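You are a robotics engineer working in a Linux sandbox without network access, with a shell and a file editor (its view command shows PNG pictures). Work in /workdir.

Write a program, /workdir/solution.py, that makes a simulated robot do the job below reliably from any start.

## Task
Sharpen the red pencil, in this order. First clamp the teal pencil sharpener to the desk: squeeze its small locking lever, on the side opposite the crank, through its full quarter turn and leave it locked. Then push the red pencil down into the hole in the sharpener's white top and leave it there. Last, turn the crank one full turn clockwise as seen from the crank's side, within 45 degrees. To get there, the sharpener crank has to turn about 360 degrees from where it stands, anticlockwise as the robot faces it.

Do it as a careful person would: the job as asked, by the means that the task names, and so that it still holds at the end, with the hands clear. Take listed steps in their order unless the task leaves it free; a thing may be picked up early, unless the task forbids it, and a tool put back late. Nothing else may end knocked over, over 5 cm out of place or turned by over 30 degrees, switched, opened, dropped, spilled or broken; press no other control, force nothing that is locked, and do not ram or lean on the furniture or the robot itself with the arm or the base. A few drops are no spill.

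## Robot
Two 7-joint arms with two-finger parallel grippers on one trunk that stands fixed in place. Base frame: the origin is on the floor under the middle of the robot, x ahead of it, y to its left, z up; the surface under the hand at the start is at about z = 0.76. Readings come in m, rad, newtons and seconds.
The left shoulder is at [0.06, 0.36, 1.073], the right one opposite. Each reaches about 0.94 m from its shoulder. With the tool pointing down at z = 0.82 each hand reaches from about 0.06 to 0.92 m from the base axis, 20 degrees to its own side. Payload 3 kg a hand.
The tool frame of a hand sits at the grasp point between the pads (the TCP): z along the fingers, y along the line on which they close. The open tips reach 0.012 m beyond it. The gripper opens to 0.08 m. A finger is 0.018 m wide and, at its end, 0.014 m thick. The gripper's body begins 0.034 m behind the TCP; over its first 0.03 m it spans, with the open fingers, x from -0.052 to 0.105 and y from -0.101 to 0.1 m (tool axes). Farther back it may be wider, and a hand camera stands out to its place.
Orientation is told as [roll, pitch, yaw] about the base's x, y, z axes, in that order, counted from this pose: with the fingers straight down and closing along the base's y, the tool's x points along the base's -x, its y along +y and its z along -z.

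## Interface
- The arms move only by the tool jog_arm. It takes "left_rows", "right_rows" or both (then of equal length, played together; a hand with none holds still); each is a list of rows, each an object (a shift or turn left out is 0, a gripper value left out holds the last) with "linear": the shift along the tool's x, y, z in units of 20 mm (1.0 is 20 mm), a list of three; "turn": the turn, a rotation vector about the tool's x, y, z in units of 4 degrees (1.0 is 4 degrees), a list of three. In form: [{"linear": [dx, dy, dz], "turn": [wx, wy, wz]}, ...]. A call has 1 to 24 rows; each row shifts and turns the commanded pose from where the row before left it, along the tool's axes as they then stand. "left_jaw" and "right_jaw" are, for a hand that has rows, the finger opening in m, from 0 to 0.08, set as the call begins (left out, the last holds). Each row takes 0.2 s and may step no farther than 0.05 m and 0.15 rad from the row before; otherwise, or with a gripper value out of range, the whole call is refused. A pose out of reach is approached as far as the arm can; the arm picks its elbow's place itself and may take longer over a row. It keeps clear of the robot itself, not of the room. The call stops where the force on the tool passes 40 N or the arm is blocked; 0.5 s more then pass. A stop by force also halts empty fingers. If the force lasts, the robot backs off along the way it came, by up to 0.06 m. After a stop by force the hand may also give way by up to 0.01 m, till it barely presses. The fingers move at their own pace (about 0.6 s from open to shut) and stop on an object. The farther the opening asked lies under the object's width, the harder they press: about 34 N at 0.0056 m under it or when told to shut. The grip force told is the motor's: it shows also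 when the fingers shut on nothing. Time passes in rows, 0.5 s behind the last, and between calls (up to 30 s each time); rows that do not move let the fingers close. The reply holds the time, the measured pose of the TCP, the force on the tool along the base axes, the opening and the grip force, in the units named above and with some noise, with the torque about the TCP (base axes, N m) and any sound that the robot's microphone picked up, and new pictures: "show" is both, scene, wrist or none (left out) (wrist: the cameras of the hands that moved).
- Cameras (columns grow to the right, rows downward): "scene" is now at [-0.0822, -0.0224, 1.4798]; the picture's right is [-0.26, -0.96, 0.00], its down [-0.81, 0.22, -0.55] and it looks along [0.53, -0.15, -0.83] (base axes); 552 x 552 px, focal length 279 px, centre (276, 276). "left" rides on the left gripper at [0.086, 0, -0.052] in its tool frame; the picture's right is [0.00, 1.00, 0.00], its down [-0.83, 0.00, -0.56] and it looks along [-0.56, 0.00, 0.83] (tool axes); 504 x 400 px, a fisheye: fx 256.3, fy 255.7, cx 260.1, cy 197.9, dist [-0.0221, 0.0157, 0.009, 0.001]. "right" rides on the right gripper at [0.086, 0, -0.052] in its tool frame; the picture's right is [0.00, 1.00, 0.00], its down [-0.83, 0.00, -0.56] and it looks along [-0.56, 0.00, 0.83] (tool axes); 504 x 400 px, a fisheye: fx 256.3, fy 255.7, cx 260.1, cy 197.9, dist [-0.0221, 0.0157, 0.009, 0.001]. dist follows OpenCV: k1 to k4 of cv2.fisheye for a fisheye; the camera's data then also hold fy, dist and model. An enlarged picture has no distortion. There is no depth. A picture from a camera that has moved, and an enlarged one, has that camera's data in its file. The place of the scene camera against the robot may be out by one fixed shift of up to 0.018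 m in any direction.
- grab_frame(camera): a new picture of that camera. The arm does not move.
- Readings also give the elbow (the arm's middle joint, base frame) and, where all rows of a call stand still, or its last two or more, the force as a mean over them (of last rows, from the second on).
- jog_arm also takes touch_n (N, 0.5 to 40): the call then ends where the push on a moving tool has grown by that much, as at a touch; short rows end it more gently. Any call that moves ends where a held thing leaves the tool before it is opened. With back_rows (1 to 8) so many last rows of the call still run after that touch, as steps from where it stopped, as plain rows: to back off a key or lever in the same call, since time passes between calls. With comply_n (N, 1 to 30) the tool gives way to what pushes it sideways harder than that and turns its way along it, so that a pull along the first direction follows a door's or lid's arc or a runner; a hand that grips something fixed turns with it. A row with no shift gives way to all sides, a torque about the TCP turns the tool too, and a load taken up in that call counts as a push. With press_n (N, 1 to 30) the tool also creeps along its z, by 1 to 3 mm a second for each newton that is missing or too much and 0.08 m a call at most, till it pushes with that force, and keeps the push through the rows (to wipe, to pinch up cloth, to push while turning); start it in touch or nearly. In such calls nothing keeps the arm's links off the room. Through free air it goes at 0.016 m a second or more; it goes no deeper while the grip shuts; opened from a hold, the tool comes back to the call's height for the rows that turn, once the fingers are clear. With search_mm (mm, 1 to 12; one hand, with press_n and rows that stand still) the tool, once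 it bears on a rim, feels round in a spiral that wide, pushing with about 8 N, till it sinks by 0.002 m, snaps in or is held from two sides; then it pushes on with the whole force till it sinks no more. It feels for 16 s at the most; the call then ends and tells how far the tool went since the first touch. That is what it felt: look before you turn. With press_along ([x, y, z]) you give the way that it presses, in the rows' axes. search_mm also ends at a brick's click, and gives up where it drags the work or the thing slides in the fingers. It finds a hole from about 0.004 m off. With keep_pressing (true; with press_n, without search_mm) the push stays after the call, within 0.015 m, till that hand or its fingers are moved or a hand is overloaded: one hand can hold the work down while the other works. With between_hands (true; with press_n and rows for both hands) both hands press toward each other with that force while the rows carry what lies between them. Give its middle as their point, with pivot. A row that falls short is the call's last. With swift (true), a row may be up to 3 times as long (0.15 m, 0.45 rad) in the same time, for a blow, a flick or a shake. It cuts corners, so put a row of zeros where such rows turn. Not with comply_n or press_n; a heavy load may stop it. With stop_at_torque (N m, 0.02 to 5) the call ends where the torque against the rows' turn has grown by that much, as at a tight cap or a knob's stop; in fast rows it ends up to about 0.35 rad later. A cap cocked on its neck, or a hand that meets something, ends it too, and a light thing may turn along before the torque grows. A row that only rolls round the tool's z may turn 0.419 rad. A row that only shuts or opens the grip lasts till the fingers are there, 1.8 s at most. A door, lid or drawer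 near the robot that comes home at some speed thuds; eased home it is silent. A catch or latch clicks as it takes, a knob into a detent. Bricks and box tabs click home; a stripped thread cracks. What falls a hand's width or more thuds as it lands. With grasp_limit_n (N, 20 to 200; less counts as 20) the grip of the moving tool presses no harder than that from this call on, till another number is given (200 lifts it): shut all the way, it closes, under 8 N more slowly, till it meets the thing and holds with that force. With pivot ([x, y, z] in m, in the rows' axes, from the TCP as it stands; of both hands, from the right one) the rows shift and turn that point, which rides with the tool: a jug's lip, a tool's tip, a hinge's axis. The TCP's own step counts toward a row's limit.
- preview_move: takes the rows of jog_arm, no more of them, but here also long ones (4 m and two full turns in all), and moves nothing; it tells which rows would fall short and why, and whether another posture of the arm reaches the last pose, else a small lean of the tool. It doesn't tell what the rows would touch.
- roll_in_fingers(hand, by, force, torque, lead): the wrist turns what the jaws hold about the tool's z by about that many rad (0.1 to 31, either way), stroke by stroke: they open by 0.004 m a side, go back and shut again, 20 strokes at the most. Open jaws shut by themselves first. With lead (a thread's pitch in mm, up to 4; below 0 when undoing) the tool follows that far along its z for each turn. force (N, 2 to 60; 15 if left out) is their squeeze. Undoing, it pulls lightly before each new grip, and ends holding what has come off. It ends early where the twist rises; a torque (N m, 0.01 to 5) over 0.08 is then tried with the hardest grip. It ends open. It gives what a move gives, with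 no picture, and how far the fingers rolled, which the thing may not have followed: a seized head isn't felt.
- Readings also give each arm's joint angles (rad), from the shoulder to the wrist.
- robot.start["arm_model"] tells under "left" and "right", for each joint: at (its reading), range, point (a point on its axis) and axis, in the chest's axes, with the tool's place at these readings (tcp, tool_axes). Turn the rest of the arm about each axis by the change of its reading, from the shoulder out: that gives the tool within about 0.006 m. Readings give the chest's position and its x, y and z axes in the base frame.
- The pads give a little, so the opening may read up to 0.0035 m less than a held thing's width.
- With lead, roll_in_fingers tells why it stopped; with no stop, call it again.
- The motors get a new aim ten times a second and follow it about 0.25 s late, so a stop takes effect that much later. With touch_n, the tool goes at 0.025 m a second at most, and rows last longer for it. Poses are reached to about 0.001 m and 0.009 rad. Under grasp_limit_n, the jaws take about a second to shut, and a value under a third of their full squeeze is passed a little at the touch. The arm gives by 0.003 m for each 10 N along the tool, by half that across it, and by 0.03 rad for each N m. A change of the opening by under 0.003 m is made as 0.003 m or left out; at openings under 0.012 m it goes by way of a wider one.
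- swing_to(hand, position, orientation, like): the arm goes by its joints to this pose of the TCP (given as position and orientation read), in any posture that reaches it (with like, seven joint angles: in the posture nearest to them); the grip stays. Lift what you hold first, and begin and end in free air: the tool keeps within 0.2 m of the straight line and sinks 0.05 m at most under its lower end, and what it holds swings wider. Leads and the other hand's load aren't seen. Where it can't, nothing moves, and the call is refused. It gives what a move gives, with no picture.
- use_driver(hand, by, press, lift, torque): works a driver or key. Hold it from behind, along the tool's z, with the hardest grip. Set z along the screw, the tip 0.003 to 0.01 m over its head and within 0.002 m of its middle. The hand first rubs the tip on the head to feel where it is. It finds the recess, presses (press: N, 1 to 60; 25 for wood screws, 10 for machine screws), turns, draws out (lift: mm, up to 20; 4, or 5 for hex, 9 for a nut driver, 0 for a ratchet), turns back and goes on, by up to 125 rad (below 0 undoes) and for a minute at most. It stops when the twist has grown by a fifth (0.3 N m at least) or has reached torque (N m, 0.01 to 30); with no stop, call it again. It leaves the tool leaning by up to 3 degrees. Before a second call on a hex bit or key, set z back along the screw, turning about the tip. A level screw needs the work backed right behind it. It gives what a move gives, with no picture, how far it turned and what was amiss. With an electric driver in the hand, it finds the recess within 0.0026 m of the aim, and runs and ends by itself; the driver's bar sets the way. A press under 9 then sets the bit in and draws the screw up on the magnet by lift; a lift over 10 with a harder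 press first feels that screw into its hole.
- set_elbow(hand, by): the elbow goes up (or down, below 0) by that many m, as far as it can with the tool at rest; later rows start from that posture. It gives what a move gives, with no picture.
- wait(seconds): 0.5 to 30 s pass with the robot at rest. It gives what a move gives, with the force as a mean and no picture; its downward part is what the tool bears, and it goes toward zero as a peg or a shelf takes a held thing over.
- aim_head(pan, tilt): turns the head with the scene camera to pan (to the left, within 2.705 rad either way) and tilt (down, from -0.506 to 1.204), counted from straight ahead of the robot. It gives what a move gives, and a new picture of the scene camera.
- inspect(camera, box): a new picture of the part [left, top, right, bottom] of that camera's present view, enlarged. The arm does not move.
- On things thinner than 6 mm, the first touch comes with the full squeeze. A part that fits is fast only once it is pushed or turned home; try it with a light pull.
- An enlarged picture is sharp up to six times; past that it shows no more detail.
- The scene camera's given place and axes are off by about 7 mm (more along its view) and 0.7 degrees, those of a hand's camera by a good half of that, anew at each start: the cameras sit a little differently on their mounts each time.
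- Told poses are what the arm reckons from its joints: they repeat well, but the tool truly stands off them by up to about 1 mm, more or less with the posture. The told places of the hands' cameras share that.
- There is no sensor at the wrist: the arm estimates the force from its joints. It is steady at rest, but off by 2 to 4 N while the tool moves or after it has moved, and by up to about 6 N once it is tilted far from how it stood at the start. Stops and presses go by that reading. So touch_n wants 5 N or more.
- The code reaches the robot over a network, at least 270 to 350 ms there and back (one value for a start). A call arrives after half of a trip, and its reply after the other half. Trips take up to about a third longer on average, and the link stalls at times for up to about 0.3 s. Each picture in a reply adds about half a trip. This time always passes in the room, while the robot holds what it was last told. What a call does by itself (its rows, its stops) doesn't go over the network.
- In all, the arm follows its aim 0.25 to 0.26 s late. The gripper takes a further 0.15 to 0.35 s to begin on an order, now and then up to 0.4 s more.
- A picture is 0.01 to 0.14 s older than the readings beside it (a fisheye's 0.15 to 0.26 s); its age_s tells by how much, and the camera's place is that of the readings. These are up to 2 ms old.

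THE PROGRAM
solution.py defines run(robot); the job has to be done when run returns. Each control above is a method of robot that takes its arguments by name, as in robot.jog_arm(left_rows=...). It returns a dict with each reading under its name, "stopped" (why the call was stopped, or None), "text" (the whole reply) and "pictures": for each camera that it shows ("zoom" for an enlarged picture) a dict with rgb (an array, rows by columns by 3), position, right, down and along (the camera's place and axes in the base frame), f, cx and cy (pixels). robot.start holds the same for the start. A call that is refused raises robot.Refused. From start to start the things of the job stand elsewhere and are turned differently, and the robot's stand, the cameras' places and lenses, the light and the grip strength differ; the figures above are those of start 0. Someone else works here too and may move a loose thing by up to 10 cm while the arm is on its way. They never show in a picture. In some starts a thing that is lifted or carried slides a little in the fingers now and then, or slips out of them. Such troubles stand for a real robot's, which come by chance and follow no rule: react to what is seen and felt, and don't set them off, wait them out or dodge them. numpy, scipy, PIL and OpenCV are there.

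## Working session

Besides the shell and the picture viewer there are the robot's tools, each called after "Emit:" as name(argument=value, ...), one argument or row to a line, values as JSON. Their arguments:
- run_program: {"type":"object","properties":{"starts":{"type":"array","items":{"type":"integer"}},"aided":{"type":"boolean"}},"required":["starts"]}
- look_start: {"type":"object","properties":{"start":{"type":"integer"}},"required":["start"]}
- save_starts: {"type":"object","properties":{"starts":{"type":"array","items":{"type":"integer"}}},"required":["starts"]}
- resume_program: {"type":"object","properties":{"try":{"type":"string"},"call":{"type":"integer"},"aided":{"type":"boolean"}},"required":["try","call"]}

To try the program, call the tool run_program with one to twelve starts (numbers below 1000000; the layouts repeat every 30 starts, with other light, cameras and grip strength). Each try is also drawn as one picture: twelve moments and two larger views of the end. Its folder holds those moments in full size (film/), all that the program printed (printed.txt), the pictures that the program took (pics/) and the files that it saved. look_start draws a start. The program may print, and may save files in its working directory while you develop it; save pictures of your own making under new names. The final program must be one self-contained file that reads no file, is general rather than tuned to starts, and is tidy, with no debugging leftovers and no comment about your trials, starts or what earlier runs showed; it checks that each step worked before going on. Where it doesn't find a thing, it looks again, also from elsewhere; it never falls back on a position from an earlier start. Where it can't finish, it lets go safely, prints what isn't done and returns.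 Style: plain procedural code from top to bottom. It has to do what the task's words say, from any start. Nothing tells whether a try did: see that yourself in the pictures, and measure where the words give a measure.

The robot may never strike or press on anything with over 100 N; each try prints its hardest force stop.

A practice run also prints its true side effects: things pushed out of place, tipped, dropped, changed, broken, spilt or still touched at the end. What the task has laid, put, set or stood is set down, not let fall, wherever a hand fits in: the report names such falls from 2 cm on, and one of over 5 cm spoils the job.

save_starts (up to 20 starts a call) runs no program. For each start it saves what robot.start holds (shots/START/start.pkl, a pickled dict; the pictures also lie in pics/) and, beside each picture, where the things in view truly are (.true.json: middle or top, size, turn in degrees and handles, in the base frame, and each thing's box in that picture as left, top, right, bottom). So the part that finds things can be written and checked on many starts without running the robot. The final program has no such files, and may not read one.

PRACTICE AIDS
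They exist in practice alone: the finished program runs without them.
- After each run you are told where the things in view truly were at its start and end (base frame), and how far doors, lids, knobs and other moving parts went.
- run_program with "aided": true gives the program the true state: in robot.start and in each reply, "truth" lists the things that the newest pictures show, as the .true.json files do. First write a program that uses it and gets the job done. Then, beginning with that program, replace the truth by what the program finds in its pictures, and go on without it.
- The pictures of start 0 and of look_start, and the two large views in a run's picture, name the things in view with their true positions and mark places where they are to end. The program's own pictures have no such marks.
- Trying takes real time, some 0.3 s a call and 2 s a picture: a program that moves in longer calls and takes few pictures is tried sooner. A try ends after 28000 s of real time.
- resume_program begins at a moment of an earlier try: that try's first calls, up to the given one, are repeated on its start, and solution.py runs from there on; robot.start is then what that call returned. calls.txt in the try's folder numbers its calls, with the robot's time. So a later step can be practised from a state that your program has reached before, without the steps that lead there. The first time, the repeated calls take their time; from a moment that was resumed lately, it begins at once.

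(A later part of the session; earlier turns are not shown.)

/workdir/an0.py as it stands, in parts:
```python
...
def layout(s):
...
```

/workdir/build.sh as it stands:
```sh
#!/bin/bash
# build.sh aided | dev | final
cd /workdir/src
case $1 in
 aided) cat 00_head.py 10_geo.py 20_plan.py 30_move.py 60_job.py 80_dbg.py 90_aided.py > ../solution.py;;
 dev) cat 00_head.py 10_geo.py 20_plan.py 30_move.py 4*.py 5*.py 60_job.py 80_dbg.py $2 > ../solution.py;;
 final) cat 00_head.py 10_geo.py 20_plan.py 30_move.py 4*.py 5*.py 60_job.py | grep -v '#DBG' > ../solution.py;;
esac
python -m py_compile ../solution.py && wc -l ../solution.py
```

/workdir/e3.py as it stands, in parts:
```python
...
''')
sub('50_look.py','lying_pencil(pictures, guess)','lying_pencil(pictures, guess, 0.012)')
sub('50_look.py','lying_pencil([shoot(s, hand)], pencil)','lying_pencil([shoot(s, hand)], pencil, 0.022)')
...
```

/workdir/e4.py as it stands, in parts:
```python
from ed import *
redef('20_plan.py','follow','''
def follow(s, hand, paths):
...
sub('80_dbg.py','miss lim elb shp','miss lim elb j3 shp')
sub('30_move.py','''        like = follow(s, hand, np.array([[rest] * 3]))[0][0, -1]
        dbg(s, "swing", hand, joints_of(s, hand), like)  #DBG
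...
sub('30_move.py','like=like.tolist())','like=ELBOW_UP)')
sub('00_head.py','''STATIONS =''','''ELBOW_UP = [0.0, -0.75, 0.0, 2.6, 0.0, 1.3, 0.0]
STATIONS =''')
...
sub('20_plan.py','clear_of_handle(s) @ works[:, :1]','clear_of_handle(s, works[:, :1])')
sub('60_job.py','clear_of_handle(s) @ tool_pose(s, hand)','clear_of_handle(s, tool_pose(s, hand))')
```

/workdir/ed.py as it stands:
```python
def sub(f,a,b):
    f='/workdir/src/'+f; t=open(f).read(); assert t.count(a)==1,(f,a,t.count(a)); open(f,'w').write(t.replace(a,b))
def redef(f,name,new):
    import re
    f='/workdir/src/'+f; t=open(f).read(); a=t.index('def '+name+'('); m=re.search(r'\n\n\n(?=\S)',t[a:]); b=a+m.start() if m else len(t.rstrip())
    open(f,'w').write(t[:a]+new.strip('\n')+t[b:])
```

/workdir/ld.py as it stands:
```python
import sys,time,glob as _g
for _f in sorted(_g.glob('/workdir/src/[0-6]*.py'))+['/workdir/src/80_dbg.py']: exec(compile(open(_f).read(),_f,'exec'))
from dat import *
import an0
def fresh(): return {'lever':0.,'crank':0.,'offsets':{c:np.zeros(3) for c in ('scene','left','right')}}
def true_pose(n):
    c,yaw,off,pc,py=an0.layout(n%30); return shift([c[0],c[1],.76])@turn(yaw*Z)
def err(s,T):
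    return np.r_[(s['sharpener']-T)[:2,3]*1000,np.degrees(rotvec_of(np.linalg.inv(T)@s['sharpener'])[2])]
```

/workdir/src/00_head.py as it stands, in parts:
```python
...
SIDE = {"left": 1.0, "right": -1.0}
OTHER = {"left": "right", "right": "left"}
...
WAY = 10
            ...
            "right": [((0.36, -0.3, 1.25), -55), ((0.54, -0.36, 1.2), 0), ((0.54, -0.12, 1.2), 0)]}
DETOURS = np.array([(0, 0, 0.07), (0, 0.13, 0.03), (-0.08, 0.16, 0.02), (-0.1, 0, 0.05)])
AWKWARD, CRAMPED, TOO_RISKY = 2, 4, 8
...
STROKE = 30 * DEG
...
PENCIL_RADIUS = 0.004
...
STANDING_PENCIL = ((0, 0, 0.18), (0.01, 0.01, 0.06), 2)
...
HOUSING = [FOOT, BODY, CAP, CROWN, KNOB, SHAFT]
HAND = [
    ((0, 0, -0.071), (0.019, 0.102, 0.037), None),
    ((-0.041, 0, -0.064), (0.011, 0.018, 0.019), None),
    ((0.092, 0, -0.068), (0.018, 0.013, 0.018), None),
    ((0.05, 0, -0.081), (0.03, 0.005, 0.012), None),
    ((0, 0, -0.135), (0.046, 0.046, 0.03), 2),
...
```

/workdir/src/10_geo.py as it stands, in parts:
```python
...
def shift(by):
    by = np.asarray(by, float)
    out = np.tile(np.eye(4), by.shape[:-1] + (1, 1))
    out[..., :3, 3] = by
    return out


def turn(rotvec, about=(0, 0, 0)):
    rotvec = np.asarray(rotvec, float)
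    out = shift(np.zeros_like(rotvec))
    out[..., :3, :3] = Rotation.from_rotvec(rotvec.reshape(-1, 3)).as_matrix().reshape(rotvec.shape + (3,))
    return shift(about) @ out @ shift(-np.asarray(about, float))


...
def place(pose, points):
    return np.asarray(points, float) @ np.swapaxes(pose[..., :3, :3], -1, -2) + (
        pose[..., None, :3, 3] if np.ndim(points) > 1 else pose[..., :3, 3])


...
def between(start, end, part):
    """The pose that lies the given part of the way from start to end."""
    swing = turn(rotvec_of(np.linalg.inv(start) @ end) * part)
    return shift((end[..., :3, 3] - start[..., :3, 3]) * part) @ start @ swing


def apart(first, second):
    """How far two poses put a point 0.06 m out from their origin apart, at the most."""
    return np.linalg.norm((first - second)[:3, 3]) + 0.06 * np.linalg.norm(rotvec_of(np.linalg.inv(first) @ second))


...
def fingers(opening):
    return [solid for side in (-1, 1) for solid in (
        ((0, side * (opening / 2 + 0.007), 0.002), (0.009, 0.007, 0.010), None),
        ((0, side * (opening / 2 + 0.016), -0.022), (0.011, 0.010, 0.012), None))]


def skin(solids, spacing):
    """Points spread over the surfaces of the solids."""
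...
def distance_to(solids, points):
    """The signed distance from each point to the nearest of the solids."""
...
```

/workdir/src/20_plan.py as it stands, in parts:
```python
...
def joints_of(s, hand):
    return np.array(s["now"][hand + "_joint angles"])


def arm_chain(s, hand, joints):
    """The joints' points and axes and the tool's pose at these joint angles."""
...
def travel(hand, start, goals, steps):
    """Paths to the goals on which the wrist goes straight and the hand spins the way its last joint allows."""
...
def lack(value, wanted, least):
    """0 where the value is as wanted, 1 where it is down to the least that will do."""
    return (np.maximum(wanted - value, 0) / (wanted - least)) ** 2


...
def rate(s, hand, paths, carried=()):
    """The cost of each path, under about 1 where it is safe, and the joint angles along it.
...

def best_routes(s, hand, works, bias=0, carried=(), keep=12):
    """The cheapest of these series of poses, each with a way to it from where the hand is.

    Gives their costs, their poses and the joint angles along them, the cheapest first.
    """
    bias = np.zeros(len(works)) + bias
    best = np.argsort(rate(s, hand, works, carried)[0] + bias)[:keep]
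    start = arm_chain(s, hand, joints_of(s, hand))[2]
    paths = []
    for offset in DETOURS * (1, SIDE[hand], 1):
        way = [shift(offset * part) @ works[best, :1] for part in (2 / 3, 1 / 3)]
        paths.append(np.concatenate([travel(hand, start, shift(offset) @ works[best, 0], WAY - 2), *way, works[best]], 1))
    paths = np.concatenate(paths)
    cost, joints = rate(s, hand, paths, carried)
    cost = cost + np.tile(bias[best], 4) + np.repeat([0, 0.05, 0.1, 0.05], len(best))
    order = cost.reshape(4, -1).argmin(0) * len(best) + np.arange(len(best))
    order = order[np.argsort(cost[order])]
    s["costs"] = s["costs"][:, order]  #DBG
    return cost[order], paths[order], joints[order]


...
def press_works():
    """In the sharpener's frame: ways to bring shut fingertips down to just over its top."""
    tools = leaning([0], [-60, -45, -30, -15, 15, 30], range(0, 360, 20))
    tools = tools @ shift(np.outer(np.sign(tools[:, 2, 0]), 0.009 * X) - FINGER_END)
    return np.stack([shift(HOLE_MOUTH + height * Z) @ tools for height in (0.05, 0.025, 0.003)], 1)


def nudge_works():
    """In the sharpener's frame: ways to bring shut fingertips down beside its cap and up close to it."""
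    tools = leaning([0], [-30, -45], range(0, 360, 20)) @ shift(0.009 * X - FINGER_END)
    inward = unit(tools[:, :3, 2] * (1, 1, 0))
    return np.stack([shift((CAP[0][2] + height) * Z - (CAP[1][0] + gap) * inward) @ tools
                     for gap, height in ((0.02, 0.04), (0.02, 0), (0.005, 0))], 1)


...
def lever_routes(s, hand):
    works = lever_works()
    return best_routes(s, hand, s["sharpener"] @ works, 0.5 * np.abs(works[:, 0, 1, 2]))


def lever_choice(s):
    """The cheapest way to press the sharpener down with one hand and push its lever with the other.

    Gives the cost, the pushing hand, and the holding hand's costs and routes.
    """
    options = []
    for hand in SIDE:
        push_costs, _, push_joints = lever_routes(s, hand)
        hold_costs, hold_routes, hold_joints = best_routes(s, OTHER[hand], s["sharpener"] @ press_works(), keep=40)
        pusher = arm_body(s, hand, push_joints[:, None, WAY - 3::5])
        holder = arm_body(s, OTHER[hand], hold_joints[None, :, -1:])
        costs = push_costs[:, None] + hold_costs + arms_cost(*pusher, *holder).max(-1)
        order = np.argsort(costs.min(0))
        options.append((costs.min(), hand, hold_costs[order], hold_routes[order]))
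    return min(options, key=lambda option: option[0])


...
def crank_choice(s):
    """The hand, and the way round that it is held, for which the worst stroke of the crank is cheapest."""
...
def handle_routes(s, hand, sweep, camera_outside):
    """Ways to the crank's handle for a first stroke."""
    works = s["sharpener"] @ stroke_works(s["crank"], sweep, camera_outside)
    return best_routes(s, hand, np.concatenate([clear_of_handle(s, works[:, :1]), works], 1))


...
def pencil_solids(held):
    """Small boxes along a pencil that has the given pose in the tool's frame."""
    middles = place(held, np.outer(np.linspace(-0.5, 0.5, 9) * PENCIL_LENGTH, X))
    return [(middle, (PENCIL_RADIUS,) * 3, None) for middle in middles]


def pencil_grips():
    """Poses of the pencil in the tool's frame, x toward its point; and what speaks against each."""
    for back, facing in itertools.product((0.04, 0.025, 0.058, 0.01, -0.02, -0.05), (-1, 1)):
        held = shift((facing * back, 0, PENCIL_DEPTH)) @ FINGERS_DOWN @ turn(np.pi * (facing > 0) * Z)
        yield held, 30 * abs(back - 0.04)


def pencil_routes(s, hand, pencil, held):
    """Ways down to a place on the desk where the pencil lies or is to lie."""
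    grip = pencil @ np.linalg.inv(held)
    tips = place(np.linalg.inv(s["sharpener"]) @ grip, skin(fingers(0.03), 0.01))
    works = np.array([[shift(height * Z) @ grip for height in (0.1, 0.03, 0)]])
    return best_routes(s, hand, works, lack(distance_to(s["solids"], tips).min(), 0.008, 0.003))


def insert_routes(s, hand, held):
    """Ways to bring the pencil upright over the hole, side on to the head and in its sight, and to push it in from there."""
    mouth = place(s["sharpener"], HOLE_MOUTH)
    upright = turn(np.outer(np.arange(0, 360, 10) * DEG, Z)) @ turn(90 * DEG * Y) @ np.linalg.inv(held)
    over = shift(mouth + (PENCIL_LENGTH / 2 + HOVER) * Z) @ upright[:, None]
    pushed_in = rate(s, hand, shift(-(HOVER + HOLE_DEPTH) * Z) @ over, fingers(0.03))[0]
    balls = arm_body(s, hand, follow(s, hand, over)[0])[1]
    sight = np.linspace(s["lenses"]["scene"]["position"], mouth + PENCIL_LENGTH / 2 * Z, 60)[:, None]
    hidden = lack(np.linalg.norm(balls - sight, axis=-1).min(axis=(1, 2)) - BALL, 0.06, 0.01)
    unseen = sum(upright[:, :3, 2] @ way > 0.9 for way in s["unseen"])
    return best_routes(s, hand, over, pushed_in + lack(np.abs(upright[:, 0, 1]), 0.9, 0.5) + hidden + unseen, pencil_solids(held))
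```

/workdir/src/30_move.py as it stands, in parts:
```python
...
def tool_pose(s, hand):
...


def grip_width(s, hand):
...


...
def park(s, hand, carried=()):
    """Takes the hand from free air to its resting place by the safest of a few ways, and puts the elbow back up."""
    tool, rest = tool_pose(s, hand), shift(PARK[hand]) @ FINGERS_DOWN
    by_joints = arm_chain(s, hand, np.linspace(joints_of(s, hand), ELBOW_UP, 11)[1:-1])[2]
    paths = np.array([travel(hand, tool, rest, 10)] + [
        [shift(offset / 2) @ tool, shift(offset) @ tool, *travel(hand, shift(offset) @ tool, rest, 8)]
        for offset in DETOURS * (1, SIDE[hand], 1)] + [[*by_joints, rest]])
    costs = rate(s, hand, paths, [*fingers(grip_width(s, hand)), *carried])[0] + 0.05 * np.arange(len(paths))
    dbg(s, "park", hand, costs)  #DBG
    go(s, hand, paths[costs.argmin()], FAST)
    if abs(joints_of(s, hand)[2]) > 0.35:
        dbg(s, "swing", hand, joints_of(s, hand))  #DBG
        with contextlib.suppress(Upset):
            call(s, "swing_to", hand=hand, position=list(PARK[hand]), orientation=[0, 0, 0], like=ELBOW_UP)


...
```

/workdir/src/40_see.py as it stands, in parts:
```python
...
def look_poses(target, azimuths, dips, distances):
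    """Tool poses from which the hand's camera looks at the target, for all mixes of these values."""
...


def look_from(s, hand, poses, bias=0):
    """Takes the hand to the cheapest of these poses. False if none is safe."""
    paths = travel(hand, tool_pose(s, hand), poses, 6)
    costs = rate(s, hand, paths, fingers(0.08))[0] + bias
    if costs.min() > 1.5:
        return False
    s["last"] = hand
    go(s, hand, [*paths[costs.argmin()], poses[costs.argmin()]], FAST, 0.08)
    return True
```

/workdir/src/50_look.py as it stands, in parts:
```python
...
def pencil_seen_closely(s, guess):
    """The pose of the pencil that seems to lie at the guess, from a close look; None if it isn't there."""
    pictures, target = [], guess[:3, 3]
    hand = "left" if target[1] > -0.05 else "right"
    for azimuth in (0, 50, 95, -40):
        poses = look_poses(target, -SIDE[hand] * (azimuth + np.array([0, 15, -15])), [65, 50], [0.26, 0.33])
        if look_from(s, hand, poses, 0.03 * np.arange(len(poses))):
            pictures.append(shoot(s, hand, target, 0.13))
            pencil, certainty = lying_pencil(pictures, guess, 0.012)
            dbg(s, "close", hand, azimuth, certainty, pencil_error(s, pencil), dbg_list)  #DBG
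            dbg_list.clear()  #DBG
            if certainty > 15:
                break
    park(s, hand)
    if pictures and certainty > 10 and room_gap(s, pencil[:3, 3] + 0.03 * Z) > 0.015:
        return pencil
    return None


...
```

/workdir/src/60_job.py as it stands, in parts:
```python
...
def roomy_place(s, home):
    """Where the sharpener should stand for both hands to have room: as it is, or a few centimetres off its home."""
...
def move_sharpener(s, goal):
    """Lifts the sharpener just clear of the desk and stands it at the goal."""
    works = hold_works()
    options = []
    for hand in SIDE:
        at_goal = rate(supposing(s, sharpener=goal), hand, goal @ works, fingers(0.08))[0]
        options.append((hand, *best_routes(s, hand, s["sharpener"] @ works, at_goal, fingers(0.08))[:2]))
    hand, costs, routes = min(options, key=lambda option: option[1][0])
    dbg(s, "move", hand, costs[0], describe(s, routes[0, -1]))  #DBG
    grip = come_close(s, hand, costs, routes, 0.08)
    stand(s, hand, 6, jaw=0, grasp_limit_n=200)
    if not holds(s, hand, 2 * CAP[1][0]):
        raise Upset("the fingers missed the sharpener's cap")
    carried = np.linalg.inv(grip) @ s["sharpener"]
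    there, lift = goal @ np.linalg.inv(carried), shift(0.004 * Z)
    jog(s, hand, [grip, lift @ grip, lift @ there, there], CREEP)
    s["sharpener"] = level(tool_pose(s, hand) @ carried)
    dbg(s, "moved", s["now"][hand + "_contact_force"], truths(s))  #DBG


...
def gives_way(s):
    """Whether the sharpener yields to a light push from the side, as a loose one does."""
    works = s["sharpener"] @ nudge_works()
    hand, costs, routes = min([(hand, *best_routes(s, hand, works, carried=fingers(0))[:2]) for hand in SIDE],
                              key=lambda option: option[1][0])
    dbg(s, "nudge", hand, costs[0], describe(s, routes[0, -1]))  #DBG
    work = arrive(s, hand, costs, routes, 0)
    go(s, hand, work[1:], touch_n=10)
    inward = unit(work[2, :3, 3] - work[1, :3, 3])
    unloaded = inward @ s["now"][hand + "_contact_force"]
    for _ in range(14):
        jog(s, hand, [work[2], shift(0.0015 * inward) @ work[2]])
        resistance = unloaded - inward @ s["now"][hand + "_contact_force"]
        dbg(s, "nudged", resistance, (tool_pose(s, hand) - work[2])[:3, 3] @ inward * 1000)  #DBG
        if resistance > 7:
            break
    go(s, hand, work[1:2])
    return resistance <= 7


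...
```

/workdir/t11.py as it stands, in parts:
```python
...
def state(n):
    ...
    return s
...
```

```bash
cd /workdir && cp -r src src_old4 && cat > e1.py <<'EOF'
from ed import *
sub('20_plan.py','''def best_routes(s, hand, works, bias=0, carried=(), keep=12):
    """The cheapest of these series of poses, each with a way to it from where the hand is.
''','''def passing_cost(s, hand, ways, carried):
    """The cost of sweeping close by the sharpener on each of these ways. Away from their ends, more room is wanted."""
    start = np.tile(arm_chain(s, hand, joints_of(s, hand))[2], (len(ways), 1, 1, 1))
    poses = np.concatenate([between(np.concatenate([start, ways[:, :-1]], 1), ways, part) for part in (1 / 3, 2 / 3, 1)], 1)
    from_ends = np.min([np.linalg.norm((poses - end)[..., :3, 3], axis=-1) for end in (start, ways[:, -1:])], axis=0)
    gaps = distance_to(s["solids"], place(np.linalg.inv(s["sharpener"]) @ poses, skin([*HAND, *carried], 0.025))).min(-1)
    return lack(gaps / np.minimum(0.01 + 0.25 * from_ends, 0.04), 1, 0.6).max(1)


def best_routes(s, hand, works, jaw, bias=0, carried=(), keep=12):
    """The cheapest of these series of poses, each with a way to it from where the hand is, with the fingers open by jaw.
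''')
sub('20_plan.py','''    cost = cost + np.tile(bias[best], 4) + np.repeat([0, 0.05, 0.1, 0.05], len(best))
    order = cost.reshape(4, -1).argmin(0) * len(best) + np.arange(len(best))
''','''    cost = cost + passing_cost(s, hand, paths[:, :WAY + 1], [*fingers(jaw), *carried])
    cost = (cost.reshape(-1, len(best)) + bias[best] + 0.03 * np.arange(len(DETOURS))[:, None]).ravel()
    order = cost.reshape(-1, len(best)).argmin(0) * len(best) + np.arange(len(best))
''')
sub('00_head.py','DETOURS = np.array([(0, 0, 0.07), (0, 0.13, 0.03), (-0.08, 0.16, 0.02), (-0.1, 0, 0.05)])','DETOURS = np.array([(0, 0, 0.07), (0, 0.13, 0.03), (-0.1, 0, 0.05), (-0.08, 0.16, 0.02), (0, 0.05, 0.16)])')
sub('20_plan.py','s["sharpener"] @ works, 0.5 * np.abs','s["sharpener"] @ works, 0, 0.5 * np.abs')
sub('20_plan.py','s["sharpener"] @ press_works(), keep=40','s["sharpener"] @ press_works(), 0, keep=40')
sub('20_plan.py','works[:, :1]), works], 1))','works[:, :1]), works], 1), 0.03)')
sub('20_plan.py','best_routes(s, hand, works, lack(distance_to','best_routes(s, hand, works, 0.03, lack(distance_to')
sub('20_plan.py','''    return best_routes(s, hand, over, pushed_in + lack(np.abs(upright[:, 0, 1]), 0.9, 0.5) + hidden + unseen, pencil_solids(held))''',
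'''    edge_on = lack(np.abs(upright[:, 0, 1]), 0.9, 0.5)
    return best_routes(s, hand, over, 2 * PENCIL_RADIUS, pushed_in + edge_on + hidden + unseen, pencil_solids(held))''')
sub('60_job.py','s["sharpener"] @ works, at_goal, fingers(0.08))','s["sharpener"] @ works, 0.08, at_goal, fingers(0.08))')
sub('60_job.py','best_routes(s, hand, works, carried=fingers(0))','best_routes(s, hand, works, 0, carried=fingers(0))')
sub('30_move.py','''    costs = rate(s, hand, paths, [*fingers(grip_width(s, hand)), *carried])[0] + 0.05 * np.arange(len(paths))
''','''    carried = [*fingers(grip_width(s, hand)), *carried]
    costs = rate(s, hand, paths, carried)[0] + passing_cost(s, hand, paths, carried) + 0.05 * np.arange(len(paths))
''')
sub('40_see.py','''rate(s, hand, paths, fingers(0.08))[0] + bias''','''rate(s, hand, paths, fingers(0.08))[0] + passing_cost(s, hand, paths, fingers(0.08)) + bias''')
EOF
python e1.py && cat > t28.py <<'EOF'
from t11 import *
head=np.array([-0.07,0,1.49])
def det(s,hand,r):
    off=(r[WAY-3]-r[WAY])[:3,3]*(1,SIDE[hand],1); return int(np.argmin(np.linalg.norm(DETOURS-off,axis=1)))
def one(n):
    s=state(n); s['lenses']={'scene':{'position':head}}; s['unseen']=[]
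    t=time.time()
    home=s['sharpener']
    s['now']['time_s']=0
    s['sharpener']=roomy_place(s,home); t1=time.time()-t
    c,pusher,hc,hr=lever_choice(s); pc,pr,_=lever_routes(s,pusher)
    out=f'{n} t{t1:.0f} mv{apart(home,s["sharpener"])*1000:.0f} lever {c:.1f} {pusher} push {pc[0]:.1f} d{det(s,pusher,pr[0])} pass {passing_cost(s,pusher,pr[:1,:WAY+1],fingers(0))[0]:.1f} hold {hc[0]:.1f} d{det(s,OTHER[pusher],hr[0])} pass {passing_cost(s,OTHER[pusher],hr[:1,:WAY+1],fingers(0))[0]:.1f}'
    works=s['sharpener']@nudge_works()
    hand,costs,routes=min([(hand,*best_routes(s,hand,works,0,carried=fingers(0))[:2]) for hand in SIDE],key=lambda o:o[1][0])
    out+=f' nudge {costs[0]:.1f}'
    s['solids']=HOUSING+[STANDING_PENCIL]
    cc,hand,co=crank_choice(s); costs,routes,_=handle_routes(s,hand,STROKE,co)
    out+=f' | crank {cc:.1f} {hand} route {costs[0]:.1f} d{det(s,hand,routes[0])} pass {passing_cost(s,hand,routes[:1,:WAY+1],fingers(.03))[0]:.1f}'
    print(out,flush=True)
if __name__=='__main__':
    with mp.Pool(2) as p: p.map(one,range(30),1)
EOF
OMP_NUM_THREADS=1 timeout 560 python t28.py; python -c "
import an0
import numpy as np
np.set_printoptions(precision=3,suppress=True)
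for n in range(30):
    c,yaw,off,pc,py=an0.layout(n); print(n,np.array(c[:2]),round(np.degrees(yaw)),np.array(pc[:2]),round(np.degrees(py)))
"
```

```text
0 t59 mv56 lever 1.1 right push 0.4 d0 pass 0.0 hold 0.0 d0 pass 0.0 nudge 0.8 | crank 2.6 right route 0.8 d1 pass 0.0
1 t60 mv56 lever 1.5 left push 0.6 d1 pass 0.0 hold 0.0 d0 pass 0.0 nudge 0.8 | crank 0.1 left route 0.0 d0 pass 0.0
2 t5 mv0 lever 0.6 right push 0.2 d0 pass 0.0 hold 0.0 d0 pass 0.0 nudge 0.8 | crank 0.1 left route 0.0 d0 pass 0.0
3 t6 mv0 lever 0.6 right push 0.2 d0 pass 0.0 hold 0.0 d0 pass 0.0 nudge 0.8 | crank 0.1 left route 0.0 d0 pass 0.0
4 t5 mv0 lever 0.4 left push 0.1 d0 pass 0.0 hold 0.0 d0 pass 0.0 nudge 0.8 | crank 0.0 right route 0.0 d0 pass 0.0
5 t6 mv0 lever 0.6 left push 0.1 d0 pass 0.0 hold 0.1 d0 pass 0.0 nudge 0.8 | crank 0.0 right route 0.0 d0 pass 0.0
6 t5 mv0 lever 0.7 right push 0.2 d0 pass 0.0 hold 0.0 d0 pass 0.0 nudge 0.8 | crank 2.2 left route 0.0 d0 pass 0.0
7 t5 mv0 lever 0.8 left push 0.1 d0 pass 0.0 hold 0.0 d0 pass 0.0 nudge 0.8 | crank 0.0 right route 0.0 d0 pass 0.0
9 t6 mv0 lever 1.8 left push 0.5 d1 pass 0.0 hold 0.1 d1 pass 0.0 nudge 0.8 | crank 0.0 right route 0.0 d0 pass 0.0
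10 t7 mv0 lever 0.4 left push 0.0 d0 pass 0.0 hold 0.0 d0 pass 0.0 nudge 0.8 | crank 0.1 right route 0.0 d0 pass 0.0
11 t6 mv0 lever 0.4 left push 0.0 d0 pass 0.0 hold 0.0 d1 pass 0.0 nudge 0.8 | crank 0.9 right route 0.0 d0 pass 0.0
12 t6 mv0 lever 0.7 left push 0.0 d0 pass 0.0 hold 0.0 d0 pass 0.0 nudge 0.8 | crank 0.0 right route 0.0 d0 pass 0.0
8 t58 mv63 lever 0.3 left push 0.0 d0 pass 0.0 hold 0.0 d0 pass 0.0 nudge 0.8 | crank 0.3 right route 0.0 d0 pass 0.0
14 t59 mv63 lever 1.2 right push 0.6 d1 pass 0.0 hold 0.0 d0 pass 0.0 nudge 0.8 | crank 0.1 right route 0.2 d0 pass 0.0
13 t61 mv56 lever 0.9 left push 0.1 d0 pass 0.0 hold 0.0 d0 pass 0.0 nudge 0.8 | crank 0.1 left route 0.0 d0 pass 0.0
15 t5 mv0 lever 1.1 right push 0.5 d4 pass 0.0 hold 0.0 d0 pass 0.0 nudge 0.8 | crank 0.6 left route 0.5 d4 pass 0.0
16 t6 mv0 lever 0.6 right push 0.1 d0 pass 0.0 hold 0.0 d0 pass 0.0 nudge 0.8 | crank 0.0 left route 0.0 d0 pass 0.0
17 t5 mv0 lever 2.0 left push 0.5 d1 pass 0.0 hold 0.0 d0 pass 0.0 nudge 0.8 | crank 0.1 right route 0.3 d0 pass 0.0
18 t6 mv0 lever 0.6 left push 0.1 d0 pass 0.0 hold 0.0 d0 pass 0.0 nudge 0.8 | crank 0.8 right route 0.0 d0 pass 0.0
19 t6 mv0 lever 1.1 right push 0.5 d3 pass 0.0 hold 0.0 d0 pass 0.0 nudge 0.8 | crank 1.2 left route 0.6 d4 pass 0.0
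20 t6 mv0 lever 0.7 left push 0.3 d0 pass 0.0 hold 0.0 d0 pass 0.0 nudge 0.8 | crank 0.0 right route 0.0 d0 pass 0.0
21 t7 mv0 lever 2.9 left push 1.4 d0 pass 0.0 hold 0.1 d0 pass 0.0 nudge 0.8 | crank 0.0 right route 0.0 d0 pass 0.0
22 t6 mv0 lever 0.6 left push 0.1 d0 pass 0.0 hold 0.0 d0 pass 0.0 nudge 0.8 | crank 0.0 right route 0.0 d0 pass 0.0
23 t7 mv0 lever 0.3 left push 0.0 d0 pass 0.0 hold 0.0 d0 pass 0.0 nudge 0.8 | crank 0.0 right route 0.0 d0 pass 0.0
24 t7 mv0 lever 0.8 right push 0.4 d1 pass 0.0 hold 0.0 d0 pass 0.0 nudge 0.8 | crank 0.0 left route 0.0 d0 pass 0.0
25 t8 mv0 lever 0.6 right push 0.2 d0 pass 0.0 hold 0.0 d0 pass 0.0 nudge 0.8 | crank 1.5 left route 0.0 d0 pass 0.0
26 t6 mv0 lever 0.6 right push 0.2 d0 pass 0.0 hold 0.0 d0 pass 0.0 nudge 0.8 | crank 0.3 left route 0.0 d0 pass 0.0
28 t8 mv0 lever 0.4 left push 0.0 d0 pass 0.0 hold 0.0 d0 pass 0.0 nudge 0.8 | crank 0.1 right route 0.0 d0 pass 0.0
27 t69 mv63 lever 0.4 left push 0.1 d0 pass 0.0 hold 0.0 d0 pass 0.0 nudge 0.8 | crank 0.1 right route 0.0 d0 pass 0.0
29 t68 mv38 lever 0.8 right push 0.3 d0 pass 0.0 hold 0.0 d0 pass 0.0 nudge 0.8 | crank 1.1 left route 0.0 d1 pass 0.0
0 [ 0.617 -0.072] -19 [0.407 0.075] -155
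1 [ 0.636 -0.126] -169 [ 0.415 -0.289] -111
2 [0.637 0.089] 83 [ 0.328 -0.179] 156
3 [ 0.658 -0.013] 46 [0.39  0.052] -156
4 [0.6  0.15] -90 [0.423 0.178] 107
5 [0.609 0.013] -146 [0.283 0.   ] 117
6 [0.681 0.06 ] 27 [0.381 0.046] 114
7 [0.594 0.058] -155 [ 0.377 -0.273] -94
8 [ 0.623 -0.041] -81 [ 0.381 -0.026] -28
9 [0.635 0.043] -160 [ 0.264 -0.08 ] -103
10 [0.683 0.079] -90 [ 0.483 -0.075] -25
11 [ 0.618 -0.022] -105 [0.343 0.113] -28
12 [0.59  0.085] -144 [ 0.418 -0.258] -29
13 [ 0.603 -0.021] -185 [ 0.426 -0.163] 82
14 [0.625 0.016] -197 [ 0.288 -0.11 ] -114
15 [0.606 0.126] -20 [ 0.328 -0.231] -167
16 [ 0.596 -0.006] -257 [ 0.328 -0.098] 119
17 [0.61  0.052] -173 [0.304 0.076] -128
18 [ 0.639 -0.005] -67 [ 0.298 -0.109] -109
19 [0.636 0.163] -22 [ 0.326 -0.134] -145
20 [ 0.657 -0.009] -147 [ 0.313 -0.198] -63
21 [0.643 0.109] -177 [ 0.335 -0.021] 86
22 [ 0.605 -0.059] -132 [0.372 0.054] 36
23 [0.627 0.07 ] -125 [0.423 0.129] 50
24 [0.636 0.002] -244 [ 0.374 -0.084] -101
25 [0.679 0.005] 36 [0.365 0.05 ] -162
26 [0.634 0.038] 48 [ 0.326 -0.246] 73
27 [ 0.653 -0.009] -41 [ 0.31  -0.078] 61
28 [0.636 0.044] -105 [0.298 0.   ] -59
29 [0.649 0.038] -1 [ 0.406 -0.091] -128
```

```bash
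cd /workdir && cat > t29.py <<'EOF'
from t11 import *
s=state(3)
def best(hand,target,az,dips,dists):
    poses=look_poses(target,-SIDE[hand]*np.array(az),dips,dists)
    paths=travel(hand,tool_pose(s,hand),poses,6)
    return rate(s,hand,paths,fingers(.08))[0].min()
for h in SIDE:
    T=shift(PARK[h])@FINGERS_DOWN; s['now'][h+'_position']=T[:3,3]; s['now'][h+'_orientation']=[0,0,0]
ys=np.arange(.42,-.43,-.105)
def one(x):
    out=f'x{x:.2f} '
    for y in ys:
        t=np.array([x,y,.764]); out+=' |'
        hand='left' if y>-0.05 else 'right'
        for dips in ([65,50],[65,50,80,95]):
            for h in (hand,OTHER[hand]):
                out+=str(sum(best(h,t,a+np.array([0,15,-15]),dips,[.26,.33])<1.5 for a in (0,50,95,-40)))
            out+=' '
    return out
if __name__=='__main__':
    print(ys)
    with mp.Pool(2) as p: print('\n'.join(p.map(one,[.16,.2,.24,.28,.32,.4,.5,.6,.7,.8],1)))
EOF
OMP_NUM_THREADS=1 timeout 560 python t29.py; grep -n "guess\|close\|SETB\|hover" runs/036_start236/dbg.txt | head -20; cat an0.py | head -50
```

```text
[ 0.42  0.32  0.21  0.11  0.   -0.1  -0.21 -0.31 -0.42]
x0.16  |02 13  |03 44  |03 44  |14 44  |44 44  |34 44  |03 44  |03 44  |13 44 
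x0.20  |02 12  |03 44  |04 44  |44 44  |44 44  |44 44  |04 44  |03 44  |12 43 
x0.24  |02 22  |02 43  |04 44  |44 44  |44 44  |44 44  |14 44  |04 44  |13 44 
x0.28  |01 21  |03 44  |24 44  |44 44  |44 44  |44 44  |34 44  |14 44  |13 44 
x0.32  |00 20  |23 43  |43 44  |44 44  |44 44  |44 44  |44 44  |33 44  |33 44 
x0.40  |10 30  |40 41  |43 44  |44 44  |44 44  |44 44  |44 44  |43 44  |41 42 
x0.50  |10 40  |41 42  |42 44  |44 44  |44 44  |44 44  |44 44  |42 43  |41 41 
x0.60  |20 40  |41 41  |44 44  |44 44  |44 44  |44 44  |44 44  |43 43  |40 40 
x0.70  |30 40  |41 41  |43 43  |44 44  |44 44  |44 44  |43 43  |41 41  |40 40 
x0.80  |40 40  |40 40  |41 41  |42 42  |43 43  |33 43  |41 41  |40 40  |40 40 
46:223 guess scene [ 319.   -251.25]
47:228 close right 0 47.250145 [ 325.85 -247.13] [(134.5, np.float64(134.0)), 47.250144958496094]
70:249 hover [ 325.62 -246.59] [(133.5, np.float64(133.0)), 11.777420043945312]
71:252 hover None [(99.0, np.float64(98.5)), 0.0]
72:252 SETBACK the pencil is no longer where it was
80:275 guess scene [ 268.   -252.75]
83:287 guess left [421.   417.75]
84:291 close left 0 0 None [(90.5, np.float64(113.5)), 0.0]
85:295 close left 50 0 None [(90.5, np.float64(113.5)), (116.0, np.float64(115.5)), 0.0]
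86:299 close left 95 0 None [(90.5, np.float64(113.5)), (116.0, np.float64(115.5)), (0.0, 0), 0.0]
87:304 close left -40 0 None [(90.5, np.float64(113.5)), (116.0, np.float64(115.5)), (0.0, 0), (151.5, np.float64(165.0)), 0.0]
90:316 guess right [368.5  495.75]
91:319 close left 0 0 None [(145.5, np.float64(164.5)), 0.0]
92:322 close left -40 0 None [(145.5, np.float64(164.5)), (61.5, np.float64(150.0)), 0.0]
94:326 guess scene [ 757.   -311.25]
95:332 close right 0 0 None [(0.0, 0), 0.0]
96:336 close right 50 0 None [(0.0, 0), (5.0, np.float64(4.5000000000000036)), 0.0]
97:339 close right 95 0 None [(0.0, 0), (5.0, np.float64(4.5000000000000036)), (47.0, np.float64(46.5)), 0.0]
98:345 close right -40 0 None [(0.0, 0), (5.0, np.float64(4.5000000000000036)), (47.0, np.float64(46.5)), (7.0, np.float64(6.500000000000003)), 0.0]
101:358 guess left [769.   440.25]
import pickle,json,numpy as np
def layout(s):
    T={}
    for c in ['scene','left','right']:
        for t in json.load(open(f'/workdir/shots/{s}/pics/000_{c}.true.json'))['things']:
            T.setdefault(t['name'],[]).append(t)
    c=np.array(T['sharpener hole'][0]['top']); yaw=np.radians(T['sharpener hole'][0]['yaw']-90)
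    off=np.array(T['scribbled card'][0]['centre'])-[0.6,0.26,0.76] if 'scribbled card' in T else np.array(T['rubber stamp'][0]['centre'])-[0.67,-0.27,0.799]
    pen=[t for t in T['coloured pencil'] if not(t['yaw']==90 and t['centre'][1]<-0.33)][0]
    return c,yaw,off,np.array(pen['centre']),np.radians(pen['yaw'])
def start(s): return pickle.load(open(f'/workdir/shots/{s}/start.pkl','rb'))
def seg(P,a,b):
    a=np.array(a);b=np.array(b);t=np.clip((P-a)@(b-a)/((b-a)@(b-a)),0,1);return np.linalg.norm(P-a-t[...,None]*(b-a),axis=-1)
def room(P,off,distance_to):
    P=P-off
    def cyl(x,y,r,top): return distance_to([((x,y,0.76),(r,r,top-0.76),2)],P)
    return {'timer':cyl(.74,-.16,.032,.823),'stamp':cyl(.67,-.27,.03,.838),'sponge':cyl(.86,-.18,.06,.792),
     'lamp':np.minimum.reduce([cyl(.9,.12,.085,.785),seg(P,(.9,.12,.78),(.912,.163,1.03))-.012,seg(P,(.912,.163,1.03),(.83,-.05,1.19))-.01,
        seg(P,(.826,-.055,1.19),(.82,-.08,1.13))-.035, distance_to([((.82,-.095,1.10),(.072,.072,.025),2)],P)]),
     'books':cyl(.462,.468,.12,.806),'flowers':np.minimum(cyl(.326,.658,.06,.95),distance_to([((.326,.658,1.08),(.19,.105,.13),None)],P)),'box':cyl(.7,-.6,.09,.87),'pens':cyl(.93,-.28,.05,.95),'wall':0.96-P[...,0]}
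if __name__=='__main__':
    for s in range(30):
        c,yaw,off,p,py=layout(s); print(s,(c-off)[:2].round(3),off[:2].round(2),round((np.degrees(yaw)+180)%360-180))
```

```bash
cd /workdir && python - <<'EOF'
from ed import *
sub('50_look.py','''np.array([0, 15, -15])), [65, 50], [0.26, 0.33])
        if look_from(s, hand, poses, 0.03 * np.arange(len(poses))):''','''np.array([0, 15, -15])), [65, 50, 80, 95], [0.26, 0.33])
        if look_from(s, hand, poses, 0.015 * np.arange(len(poses))):''')
EOF
cat > t30.py <<'EOF'
from t11 import *
s=state(26); s['lenses']={'scene':{'position':np.array([-0.07,0,1.49])}}; s['unseen']=[]
ys=np.array([.3,.15,0,-.15,-.28,-.4])
def pick(pencil):
    best=99
    for (held,dr),hand in itertools.product(pencil_grips(),SIDE):
        if best>dr+.5:
            best=min(best,dr+pencil_routes(s,hand,pencil,held)[0][0])
    return best
def one(x):
    out=f'x{x:.2f} '
    for y in ys:
        out+=' |'+' '.join(f'{min(pick(shift([x,y,.764])@turn(a*DEG*Z)),9):.0f}' for a in (0,45,90,135))
    return out
if __name__=='__main__':
    print(ys,s['sharpener'][:2,3])
    with mp.Pool(2) as p: print('\n'.join(p.map(one,[.17,.22,.28,.35,.43,.52,.58,.7],1)))
EOF
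time OMP_NUM_THREADS=1 timeout 570 python t30.py
```

```text
[ 0.3   0.15  0.   -0.15 -0.28 -0.4 ] [0.63 0.04]
x0.17  |0 0 0 1 |1 1 0 0 |1 1 0 0 |0 0 0 0 |0 0 0 0 |0 1 1 1
x0.22  |1 1 1 1 |0 0 0 0 |1 0 0 0 |0 0 0 0 |0 0 0 0 |0 1 1 1
x0.28  |1 1 1 2 |0 0 0 0 |0 0 0 0 |0 0 0 0 |0 0 0 1 |1 2 2 2
x0.35  |2 2 2 3 |0 0 0 0 |0 0 0 0 |0 0 0 0 |0 1 2 1 |2 3 1 1
x0.43  |3 1 1 1 |0 0 0 0 |0 0 0 0 |0 0 0 0 |1 1 0 0 |1 1 0 0
x0.52  |2 2 1 1 |0 0 0 0 |0 0 0 2 |0 0 0 0 |0 0 0 1 |0 0 0 0
x0.58  |2 2 0 0 |0 3 1 1 |1 1 2 3 |0 1 0 0 |0 0 1 2 |0 0 0 0
x0.70  |0 0 0 0 |2 1 2 3 |5 7 2 3 |5 3 5 5 |6 6 3 3 |3 1 1 1
real	1m24.147s
user	2m12.422s
sys	0m0.439s
```

```bash
cd /workdir && ./build.sh dev
```

```text
1443 ../solution.py
```

Emit:
run_program(
  starts=[225,236,285,289,270,299,297,276,295,296,291,279],
)

```text
start 225: the program ran to its end; ended at 482 s after 210 calls; force stops 0; side effects: none; picture: runs/038_start225/film.png
truly, at the start (base frame, m): suction lever middle [0.564, 0.142, 0.803], turned to 0.0 degrees (shut 0.0, open 90.0); coloured pencil middle [0.328, -0.231, 0.763], turned -167.0 degrees; sharpener hole top [0.606, 0.126, 0.845], turned 70.0 degrees; sharpener crank middle [0.655, 0.108, 0.851], turned to 0.0 degrees (shut 0.0, open 360.0); dial middle [0.74, -0.11, 0.808], turned to 0.0 degrees (shut 0.0, open 355.0); rubber stamp middle [0.67, -0.22, 0.799], turned -78.0 degrees; pencil sharpener middle [0.606, 0.126, 0.82], turned 70.0 degrees; reading timer middle [0.74, -0.11, 0.777], turned -90.0 degrees; scribbled card middle [0.6, 0.31, 0.76], its own corners [[0.544, 0.359, 0.76], [0.583, 0.238, 0.76], [0.656, 0.261, 0.76], [0.617, 0.382, 0.76]], 100% lying open; reading record card middle [0.56, -0.295, 0.76], turned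 -90.0 degrees; shavings tray middle [0.602, 0.116, 0.789], turned 70.0 degrees; the mystery of the old mill cover middle [0.462, 0.518, 0.804], turned to -0.0 degrees (shut 0.0, open 178.0); paperback book middle [0.462, 0.518, 0.799], turned -49.0 degrees; hattie and the kite cover middle [0.46, 0.516, 0.794], turned to -0.0 degrees (shut 0.0, open 178.0); ink pad middle [0.734, -0.32, 0.767], turned 0.0 degrees; paperback book middle [0.46, 0.516, 0.787], turned -49.0 degrees
truly, at the end (base frame, m): suction lever middle [0.557, 0.122, 0.782], turned to 90.0 degrees (shut 0.0, open 90.0); coloured pencil middle [0.603, 0.122, 0.919], turned 60.0 degrees; sharpener hole top [0.606, 0.126, 0.845], turned 70.0 degrees; sharpener crank middle [0.654, 0.106, 0.85], turned to 354.9 degrees (shut 0.0, open 360.0); coloured pencil middle [0.38, -0.451, 0.763], turned 90.0 degrees; coloured pencil middle [0.45, -0.401, 0.763], turned 90.0 degrees; the mystery of the old mill cover middle [0.462, 0.518, 0.804], turned to -0.0 degrees (shut 0.0, open 178.0); paperback book middle [0.462, 0.518, 0.799], turned -49.0 degrees; hattie and the kite cover middle [0.46, 0.516, 0.794], turned to -0.0 degrees (shut 0.0, open 178.0); paperback book middle [0.46, 0.516, 0.787], turned -49.0 degrees; notepad middle [0.56, -0.44, 0.764], turned -88.0 degrees; paperback book middle [0.46, 0.516, 0.778], turned -49.0 degrees; felt board eraser middle [0.555, -0.56, 0.776], turned 8.0 degrees; paperback book middle [0.459, 0.515, 0.772], turned -48.0 degrees; the lilac summer cover middle [0.458, 0.514, 0.769], turned to -0.0 degrees (shut 0.0, open 178.0); paperback book middle [0.457, 0.514, 0.764], turned -49.0 degrees
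truly, parts that move: suction lever turns from 0 (shut) to 90 (open) degrees: 0 at the start, 0 to 90 on the way, 90 at the end; sharpener crank turns from 0 (shut) to 360 (open) degrees: 0 at the start, -0.1 to 355 on the way, 354.9 at the end; dial turns from 0 (shut) to 355 (open) degrees: 0 at the start, 0 to 0 on the way, 0 at the end; the mystery of the old mill cover turns from 0 (shut) to 178 (open) degrees: -0 at the start, -0 to -0 on the way, -0 at the end; hattie and the kite cover turns from 0 (shut) to 178 (open) degrees: -0 at the start, -0 to -0 on the way, -0 at the end; puzzle club cover turns from 0 (shut) to 178 (open) degrees: -0 at the start, -0 to -0 on the way, -0 at the end; the lilac summer cover turns from 0 (shut) to 178 (open) degrees: -0 at the start, -0 to -0 on the way, -0 at the end; winding key turns from 0 (shut) to 1440 (open) degrees: -0 at the start, -0 to -0 on the way, -0 at the end
Done: the sharpener is clamped, the pencil is in and the crank has made its turn.

start 236: the program ran to its end; ended at 541 s after 225 calls; force stops 0; side effects: none; picture: runs/038_start236/film.png
truly, at the start (base frame, m): suction lever middle [0.604, 0.005, 0.803], turned to 0.0 degrees (shut 0.0, open 90.0); coloured pencil middle [0.326, -0.246, 0.763], turned 73.0 degrees; sharpener hole top [0.634, 0.038, 0.845], turned 138.0 degrees; sharpener crank middle [0.669, 0.077, 0.851], turned to 0.0 degrees (shut 0.0, open 360.0); pencil sharpener middle [0.634, 0.038, 0.82], turned 138.0 degrees; reading record card middle [0.56, -0.345, 0.76], turned -90.0 degrees; rubber stamp middle [0.67, -0.27, 0.799], turned -78.0 degrees; shavings tray middle [0.642, 0.031, 0.789], turned 138.0 degrees; coloured pencil middle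 [0.45, -0.451, 0.763], turned 90.0 degrees; scribbled card middle [0.6, 0.26, 0.76], its own corners [[0.544, 0.309, 0.76], [0.583, 0.188, 0.76], [0.656, 0.211, 0.76], [0.617, 0.332, 0.76]], 100% lying open; notepad middle [0.56, -0.49, 0.764], turned -88.0 degrees; dial middle [0.74, -0.16, 0.808], turned to 0.0 degrees (shut 0.0, open 355.0); coloured pencil middle [0.38, -0.501, 0.763], turned 90.0 degrees; ink pad middle [0.734, -0.37, 0.767], turned 0.0 degrees; coin middle [0.68, -0.46, 0.761], turned 0.0 degrees; reading timer middle [0.74, -0.16, 0.777], turned -90.0 degrees
truly, at the end (base frame, m): suction lever middle [0.62, -0.01, 0.782], turned to 90.0 degrees (shut 0.0, open 90.0); coloured pencil middle [0.635, 0.038, 0.919], turned -108.0 degrees; sharpener hole top [0.634, 0.038, 0.845], turned 138.0 degrees; sharpener crank middle [0.671, 0.075, 0.85], turned to 351.9 degrees (shut 0.0, open 360.0); the mystery of the old mill cover middle [0.462, 0.468, 0.804], turned to -0.0 degrees (shut 0.0, open 178.0); coloured pencil middle [0.45, -0.451, 0.763], turned 90.0 degrees; paperback book middle [0.462, 0.468, 0.799], turned -49.0 degrees; coloured pencil middle [0.38, -0.501, 0.763], turned 90.0 degrees; hattie and the kite cover middle [0.46, 0.466, 0.794], turned to -0.0 degrees (shut 0.0, open 178.0); tied bunch of flowers middle [0.326, 0.658, 0.993], turned 0.0 degrees; paperback book middle [0.46, 0.466, 0.787], turned -49.0 degrees; paperback book middle [0.46, 0.466, 0.778], turned -49.0 degrees; paperback book middle [0.459, 0.465, 0.772], turned -48.0 degrees; the lilac summer cover middle [0.458, 0.464, 0.769], turned to -0.0 degrees (shut 0.0, open 178.0); paperback book middle [0.457, 0.464, 0.764], turned -49.0 degrees; notepad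 middle [0.56, -0.49, 0.764], turned -88.0 degrees
truly, parts that move: suction lever turns from 0 (shut) to 90 (open) degrees: 0 at the start, 0 to 90 on the way, 90 at the end; sharpener crank turns from 0 (shut) to 360 (open) degrees: 0 at the start, -0.4 to 352 on the way, 351.9 at the end; dial turns from 0 (shut) to 355 (open) degrees: 0 at the start, 0 to 0 on the way, 0 at the end; the mystery of the old mill cover turns from 0 (shut) to 178 (open) degrees: -0 at the start, -0 to -0 on the way, -0 at the end; hattie and the kite cover turns from 0 (shut) to 178 (open) degrees: -0 at the start, -0 to -0 on the way, -0 at the end; puzzle club cover turns from 0 (shut) to 178 (open) degrees: -0 at the start, -0 to -0 on the way, -0 at the end; the lilac summer cover turns from 0 (shut) to 178 (open) degrees: -0 at the start, -0 to -0 on the way, -0 at the end; winding key turns from 0 (shut) to 1440 (open) degrees: -0 at the start, -0 to -0 on the way, -0 at the end
Setback: the pencil is no longer where it was
Done: the sharpener is clamped, the pencil is in and the crank has made its turn.

start 285: the program ran to its end; ended at 468 s after 209 calls; force stops 0; side effects: none; picture: runs/038_start285/film.png
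truly, at the start (base frame, m): suction lever middle [0.564, 0.142, 0.803], turned to 0.0 degrees (shut 0.0, open 90.0); coloured pencil middle [0.328, -0.231, 0.763], turned -167.0 degrees; sharpener hole top [0.606, 0.126, 0.845], turned 70.0 degrees; sharpener crank middle [0.655, 0.108, 0.851], turned to 0.0 degrees (shut 0.0, open 360.0); reading record card middle [0.56, -0.295, 0.76], turned -90.0 degrees; rubber stamp middle [0.67, -0.22, 0.799], turned -78.0 degrees; pencil sharpener middle [0.606, 0.126, 0.82], turned 70.0 degrees; coloured pencil middle [0.45, -0.401, 0.763], turned 90.0 degrees; dial middle [0.74, -0.11, 0.808], turned to 0.0 degrees (shut 0.0, open 355.0); scribbled card middle [0.6, 0.31, 0.76], its own corners [[0.544, 0.359, 0.76], [0.583, 0.238, 0.76], [0.656, 0.261, 0.76], [0.617, 0.382, 0.76]], 100% lying open; shavings tray middle [0.602, 0.116, 0.789], turned 70.0 degrees; notepad middle [0.56, -0.44, 0.764], turned -88.0 degrees; reading timer middle [0.74, -0.11, 0.777], turned -90.0 degrees; the mystery of the old mill cover middle [0.462, 0.518, 0.804], turned to -0.0 degrees (shut 0.0, open 178.0); paperback book middle [0.462, 0.518, 0.799], turned -49.0 degrees; hattie and the kite cover middle [0.46, 0.516, 0.794], turned to -0.0 degrees (shut 0.0, open 178.0)
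truly, at the end (base frame, m): suction lever middle [0.557, 0.122, 0.782], turned to 90.0 degrees (shut 0.0, open 90.0); coloured pencil middle [0.607, 0.126, 0.919], turned -175.0 degrees; sharpener hole top [0.606, 0.126, 0.845], turned 70.0 degrees; sharpener crank middle [0.655, 0.107, 0.851], turned to 358.8 degrees (shut 0.0, open 360.0); coloured pencil middle [0.38, -0.451, 0.763], turned 90.0 degrees; coloured pencil middle [0.45, -0.401, 0.763], turned 90.0 degrees; the mystery of the old mill cover middle [0.462, 0.518, 0.804], turned to -0.0 degrees (shut 0.0, open 178.0); paperback book middle [0.462, 0.518, 0.799], turned -49.0 degrees; hattie and the kite cover middle [0.46, 0.516, 0.794], turned to -0.0 degrees (shut 0.0, open 178.0); notepad middle [0.56, -0.44, 0.764], turned -88.0 degrees; paperback book middle [0.46, 0.516, 0.787], turned -49.0 degrees; paperback book middle [0.46, 0.516, 0.778], turned -49.0 degrees; felt board eraser middle [0.555, -0.56, 0.776], turned 8.0 degrees; paperback book middle [0.459, 0.515, 0.772], turned -48.0 degrees; the lilac summer cover middle [0.458, 0.514, 0.769], turned to -0.0 degrees (shut 0.0, open 178.0); paperback book middle [0.457, 0.514, 0.764], turned -49.0 degrees
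truly, parts that move: suction lever turns from 0 (shut) to 90 (open) degrees: 0 at the start, 0 to 90 on the way, 90 at the end; sharpener crank turns from 0 (shut) to 360 (open) degrees: 0 at the start, 0 to 358.8 on the way, 358.8 at the end; dial turns from 0 (shut) to 355 (open) degrees: 0 at the start, 0 to 0 on the way, 0 at the end; the mystery of the old mill cover turns from 0 (shut) to 178 (open) degrees: -0 at the start, -0 to -0 on the way, -0 at the end; hattie and the kite cover turns from 0 (shut) to 178 (open) degrees: -0 at the start, -0 to -0 on the way, -0 at the end; puzzle club cover turns from 0 (shut) to 178 (open) degrees: -0 at the start, -0 to -0 on the way, -0 at the end; the lilac summer cover turns from 0 (shut) to 178 (open) degrees: -0 at the start, -0 to -0 on the way, -0 at the end; winding key turns from 0 (shut) to 1440 (open) degrees: -0 at the start, -0 to -0 on the way, -0 at the end
Done: the sharpener is clamped, the pencil is in and the crank has made its turn.

start 289: the program ran to its end; ended at 552 s after 233 calls; force stops 0; side effects: none; picture: runs/038_start289/film.png
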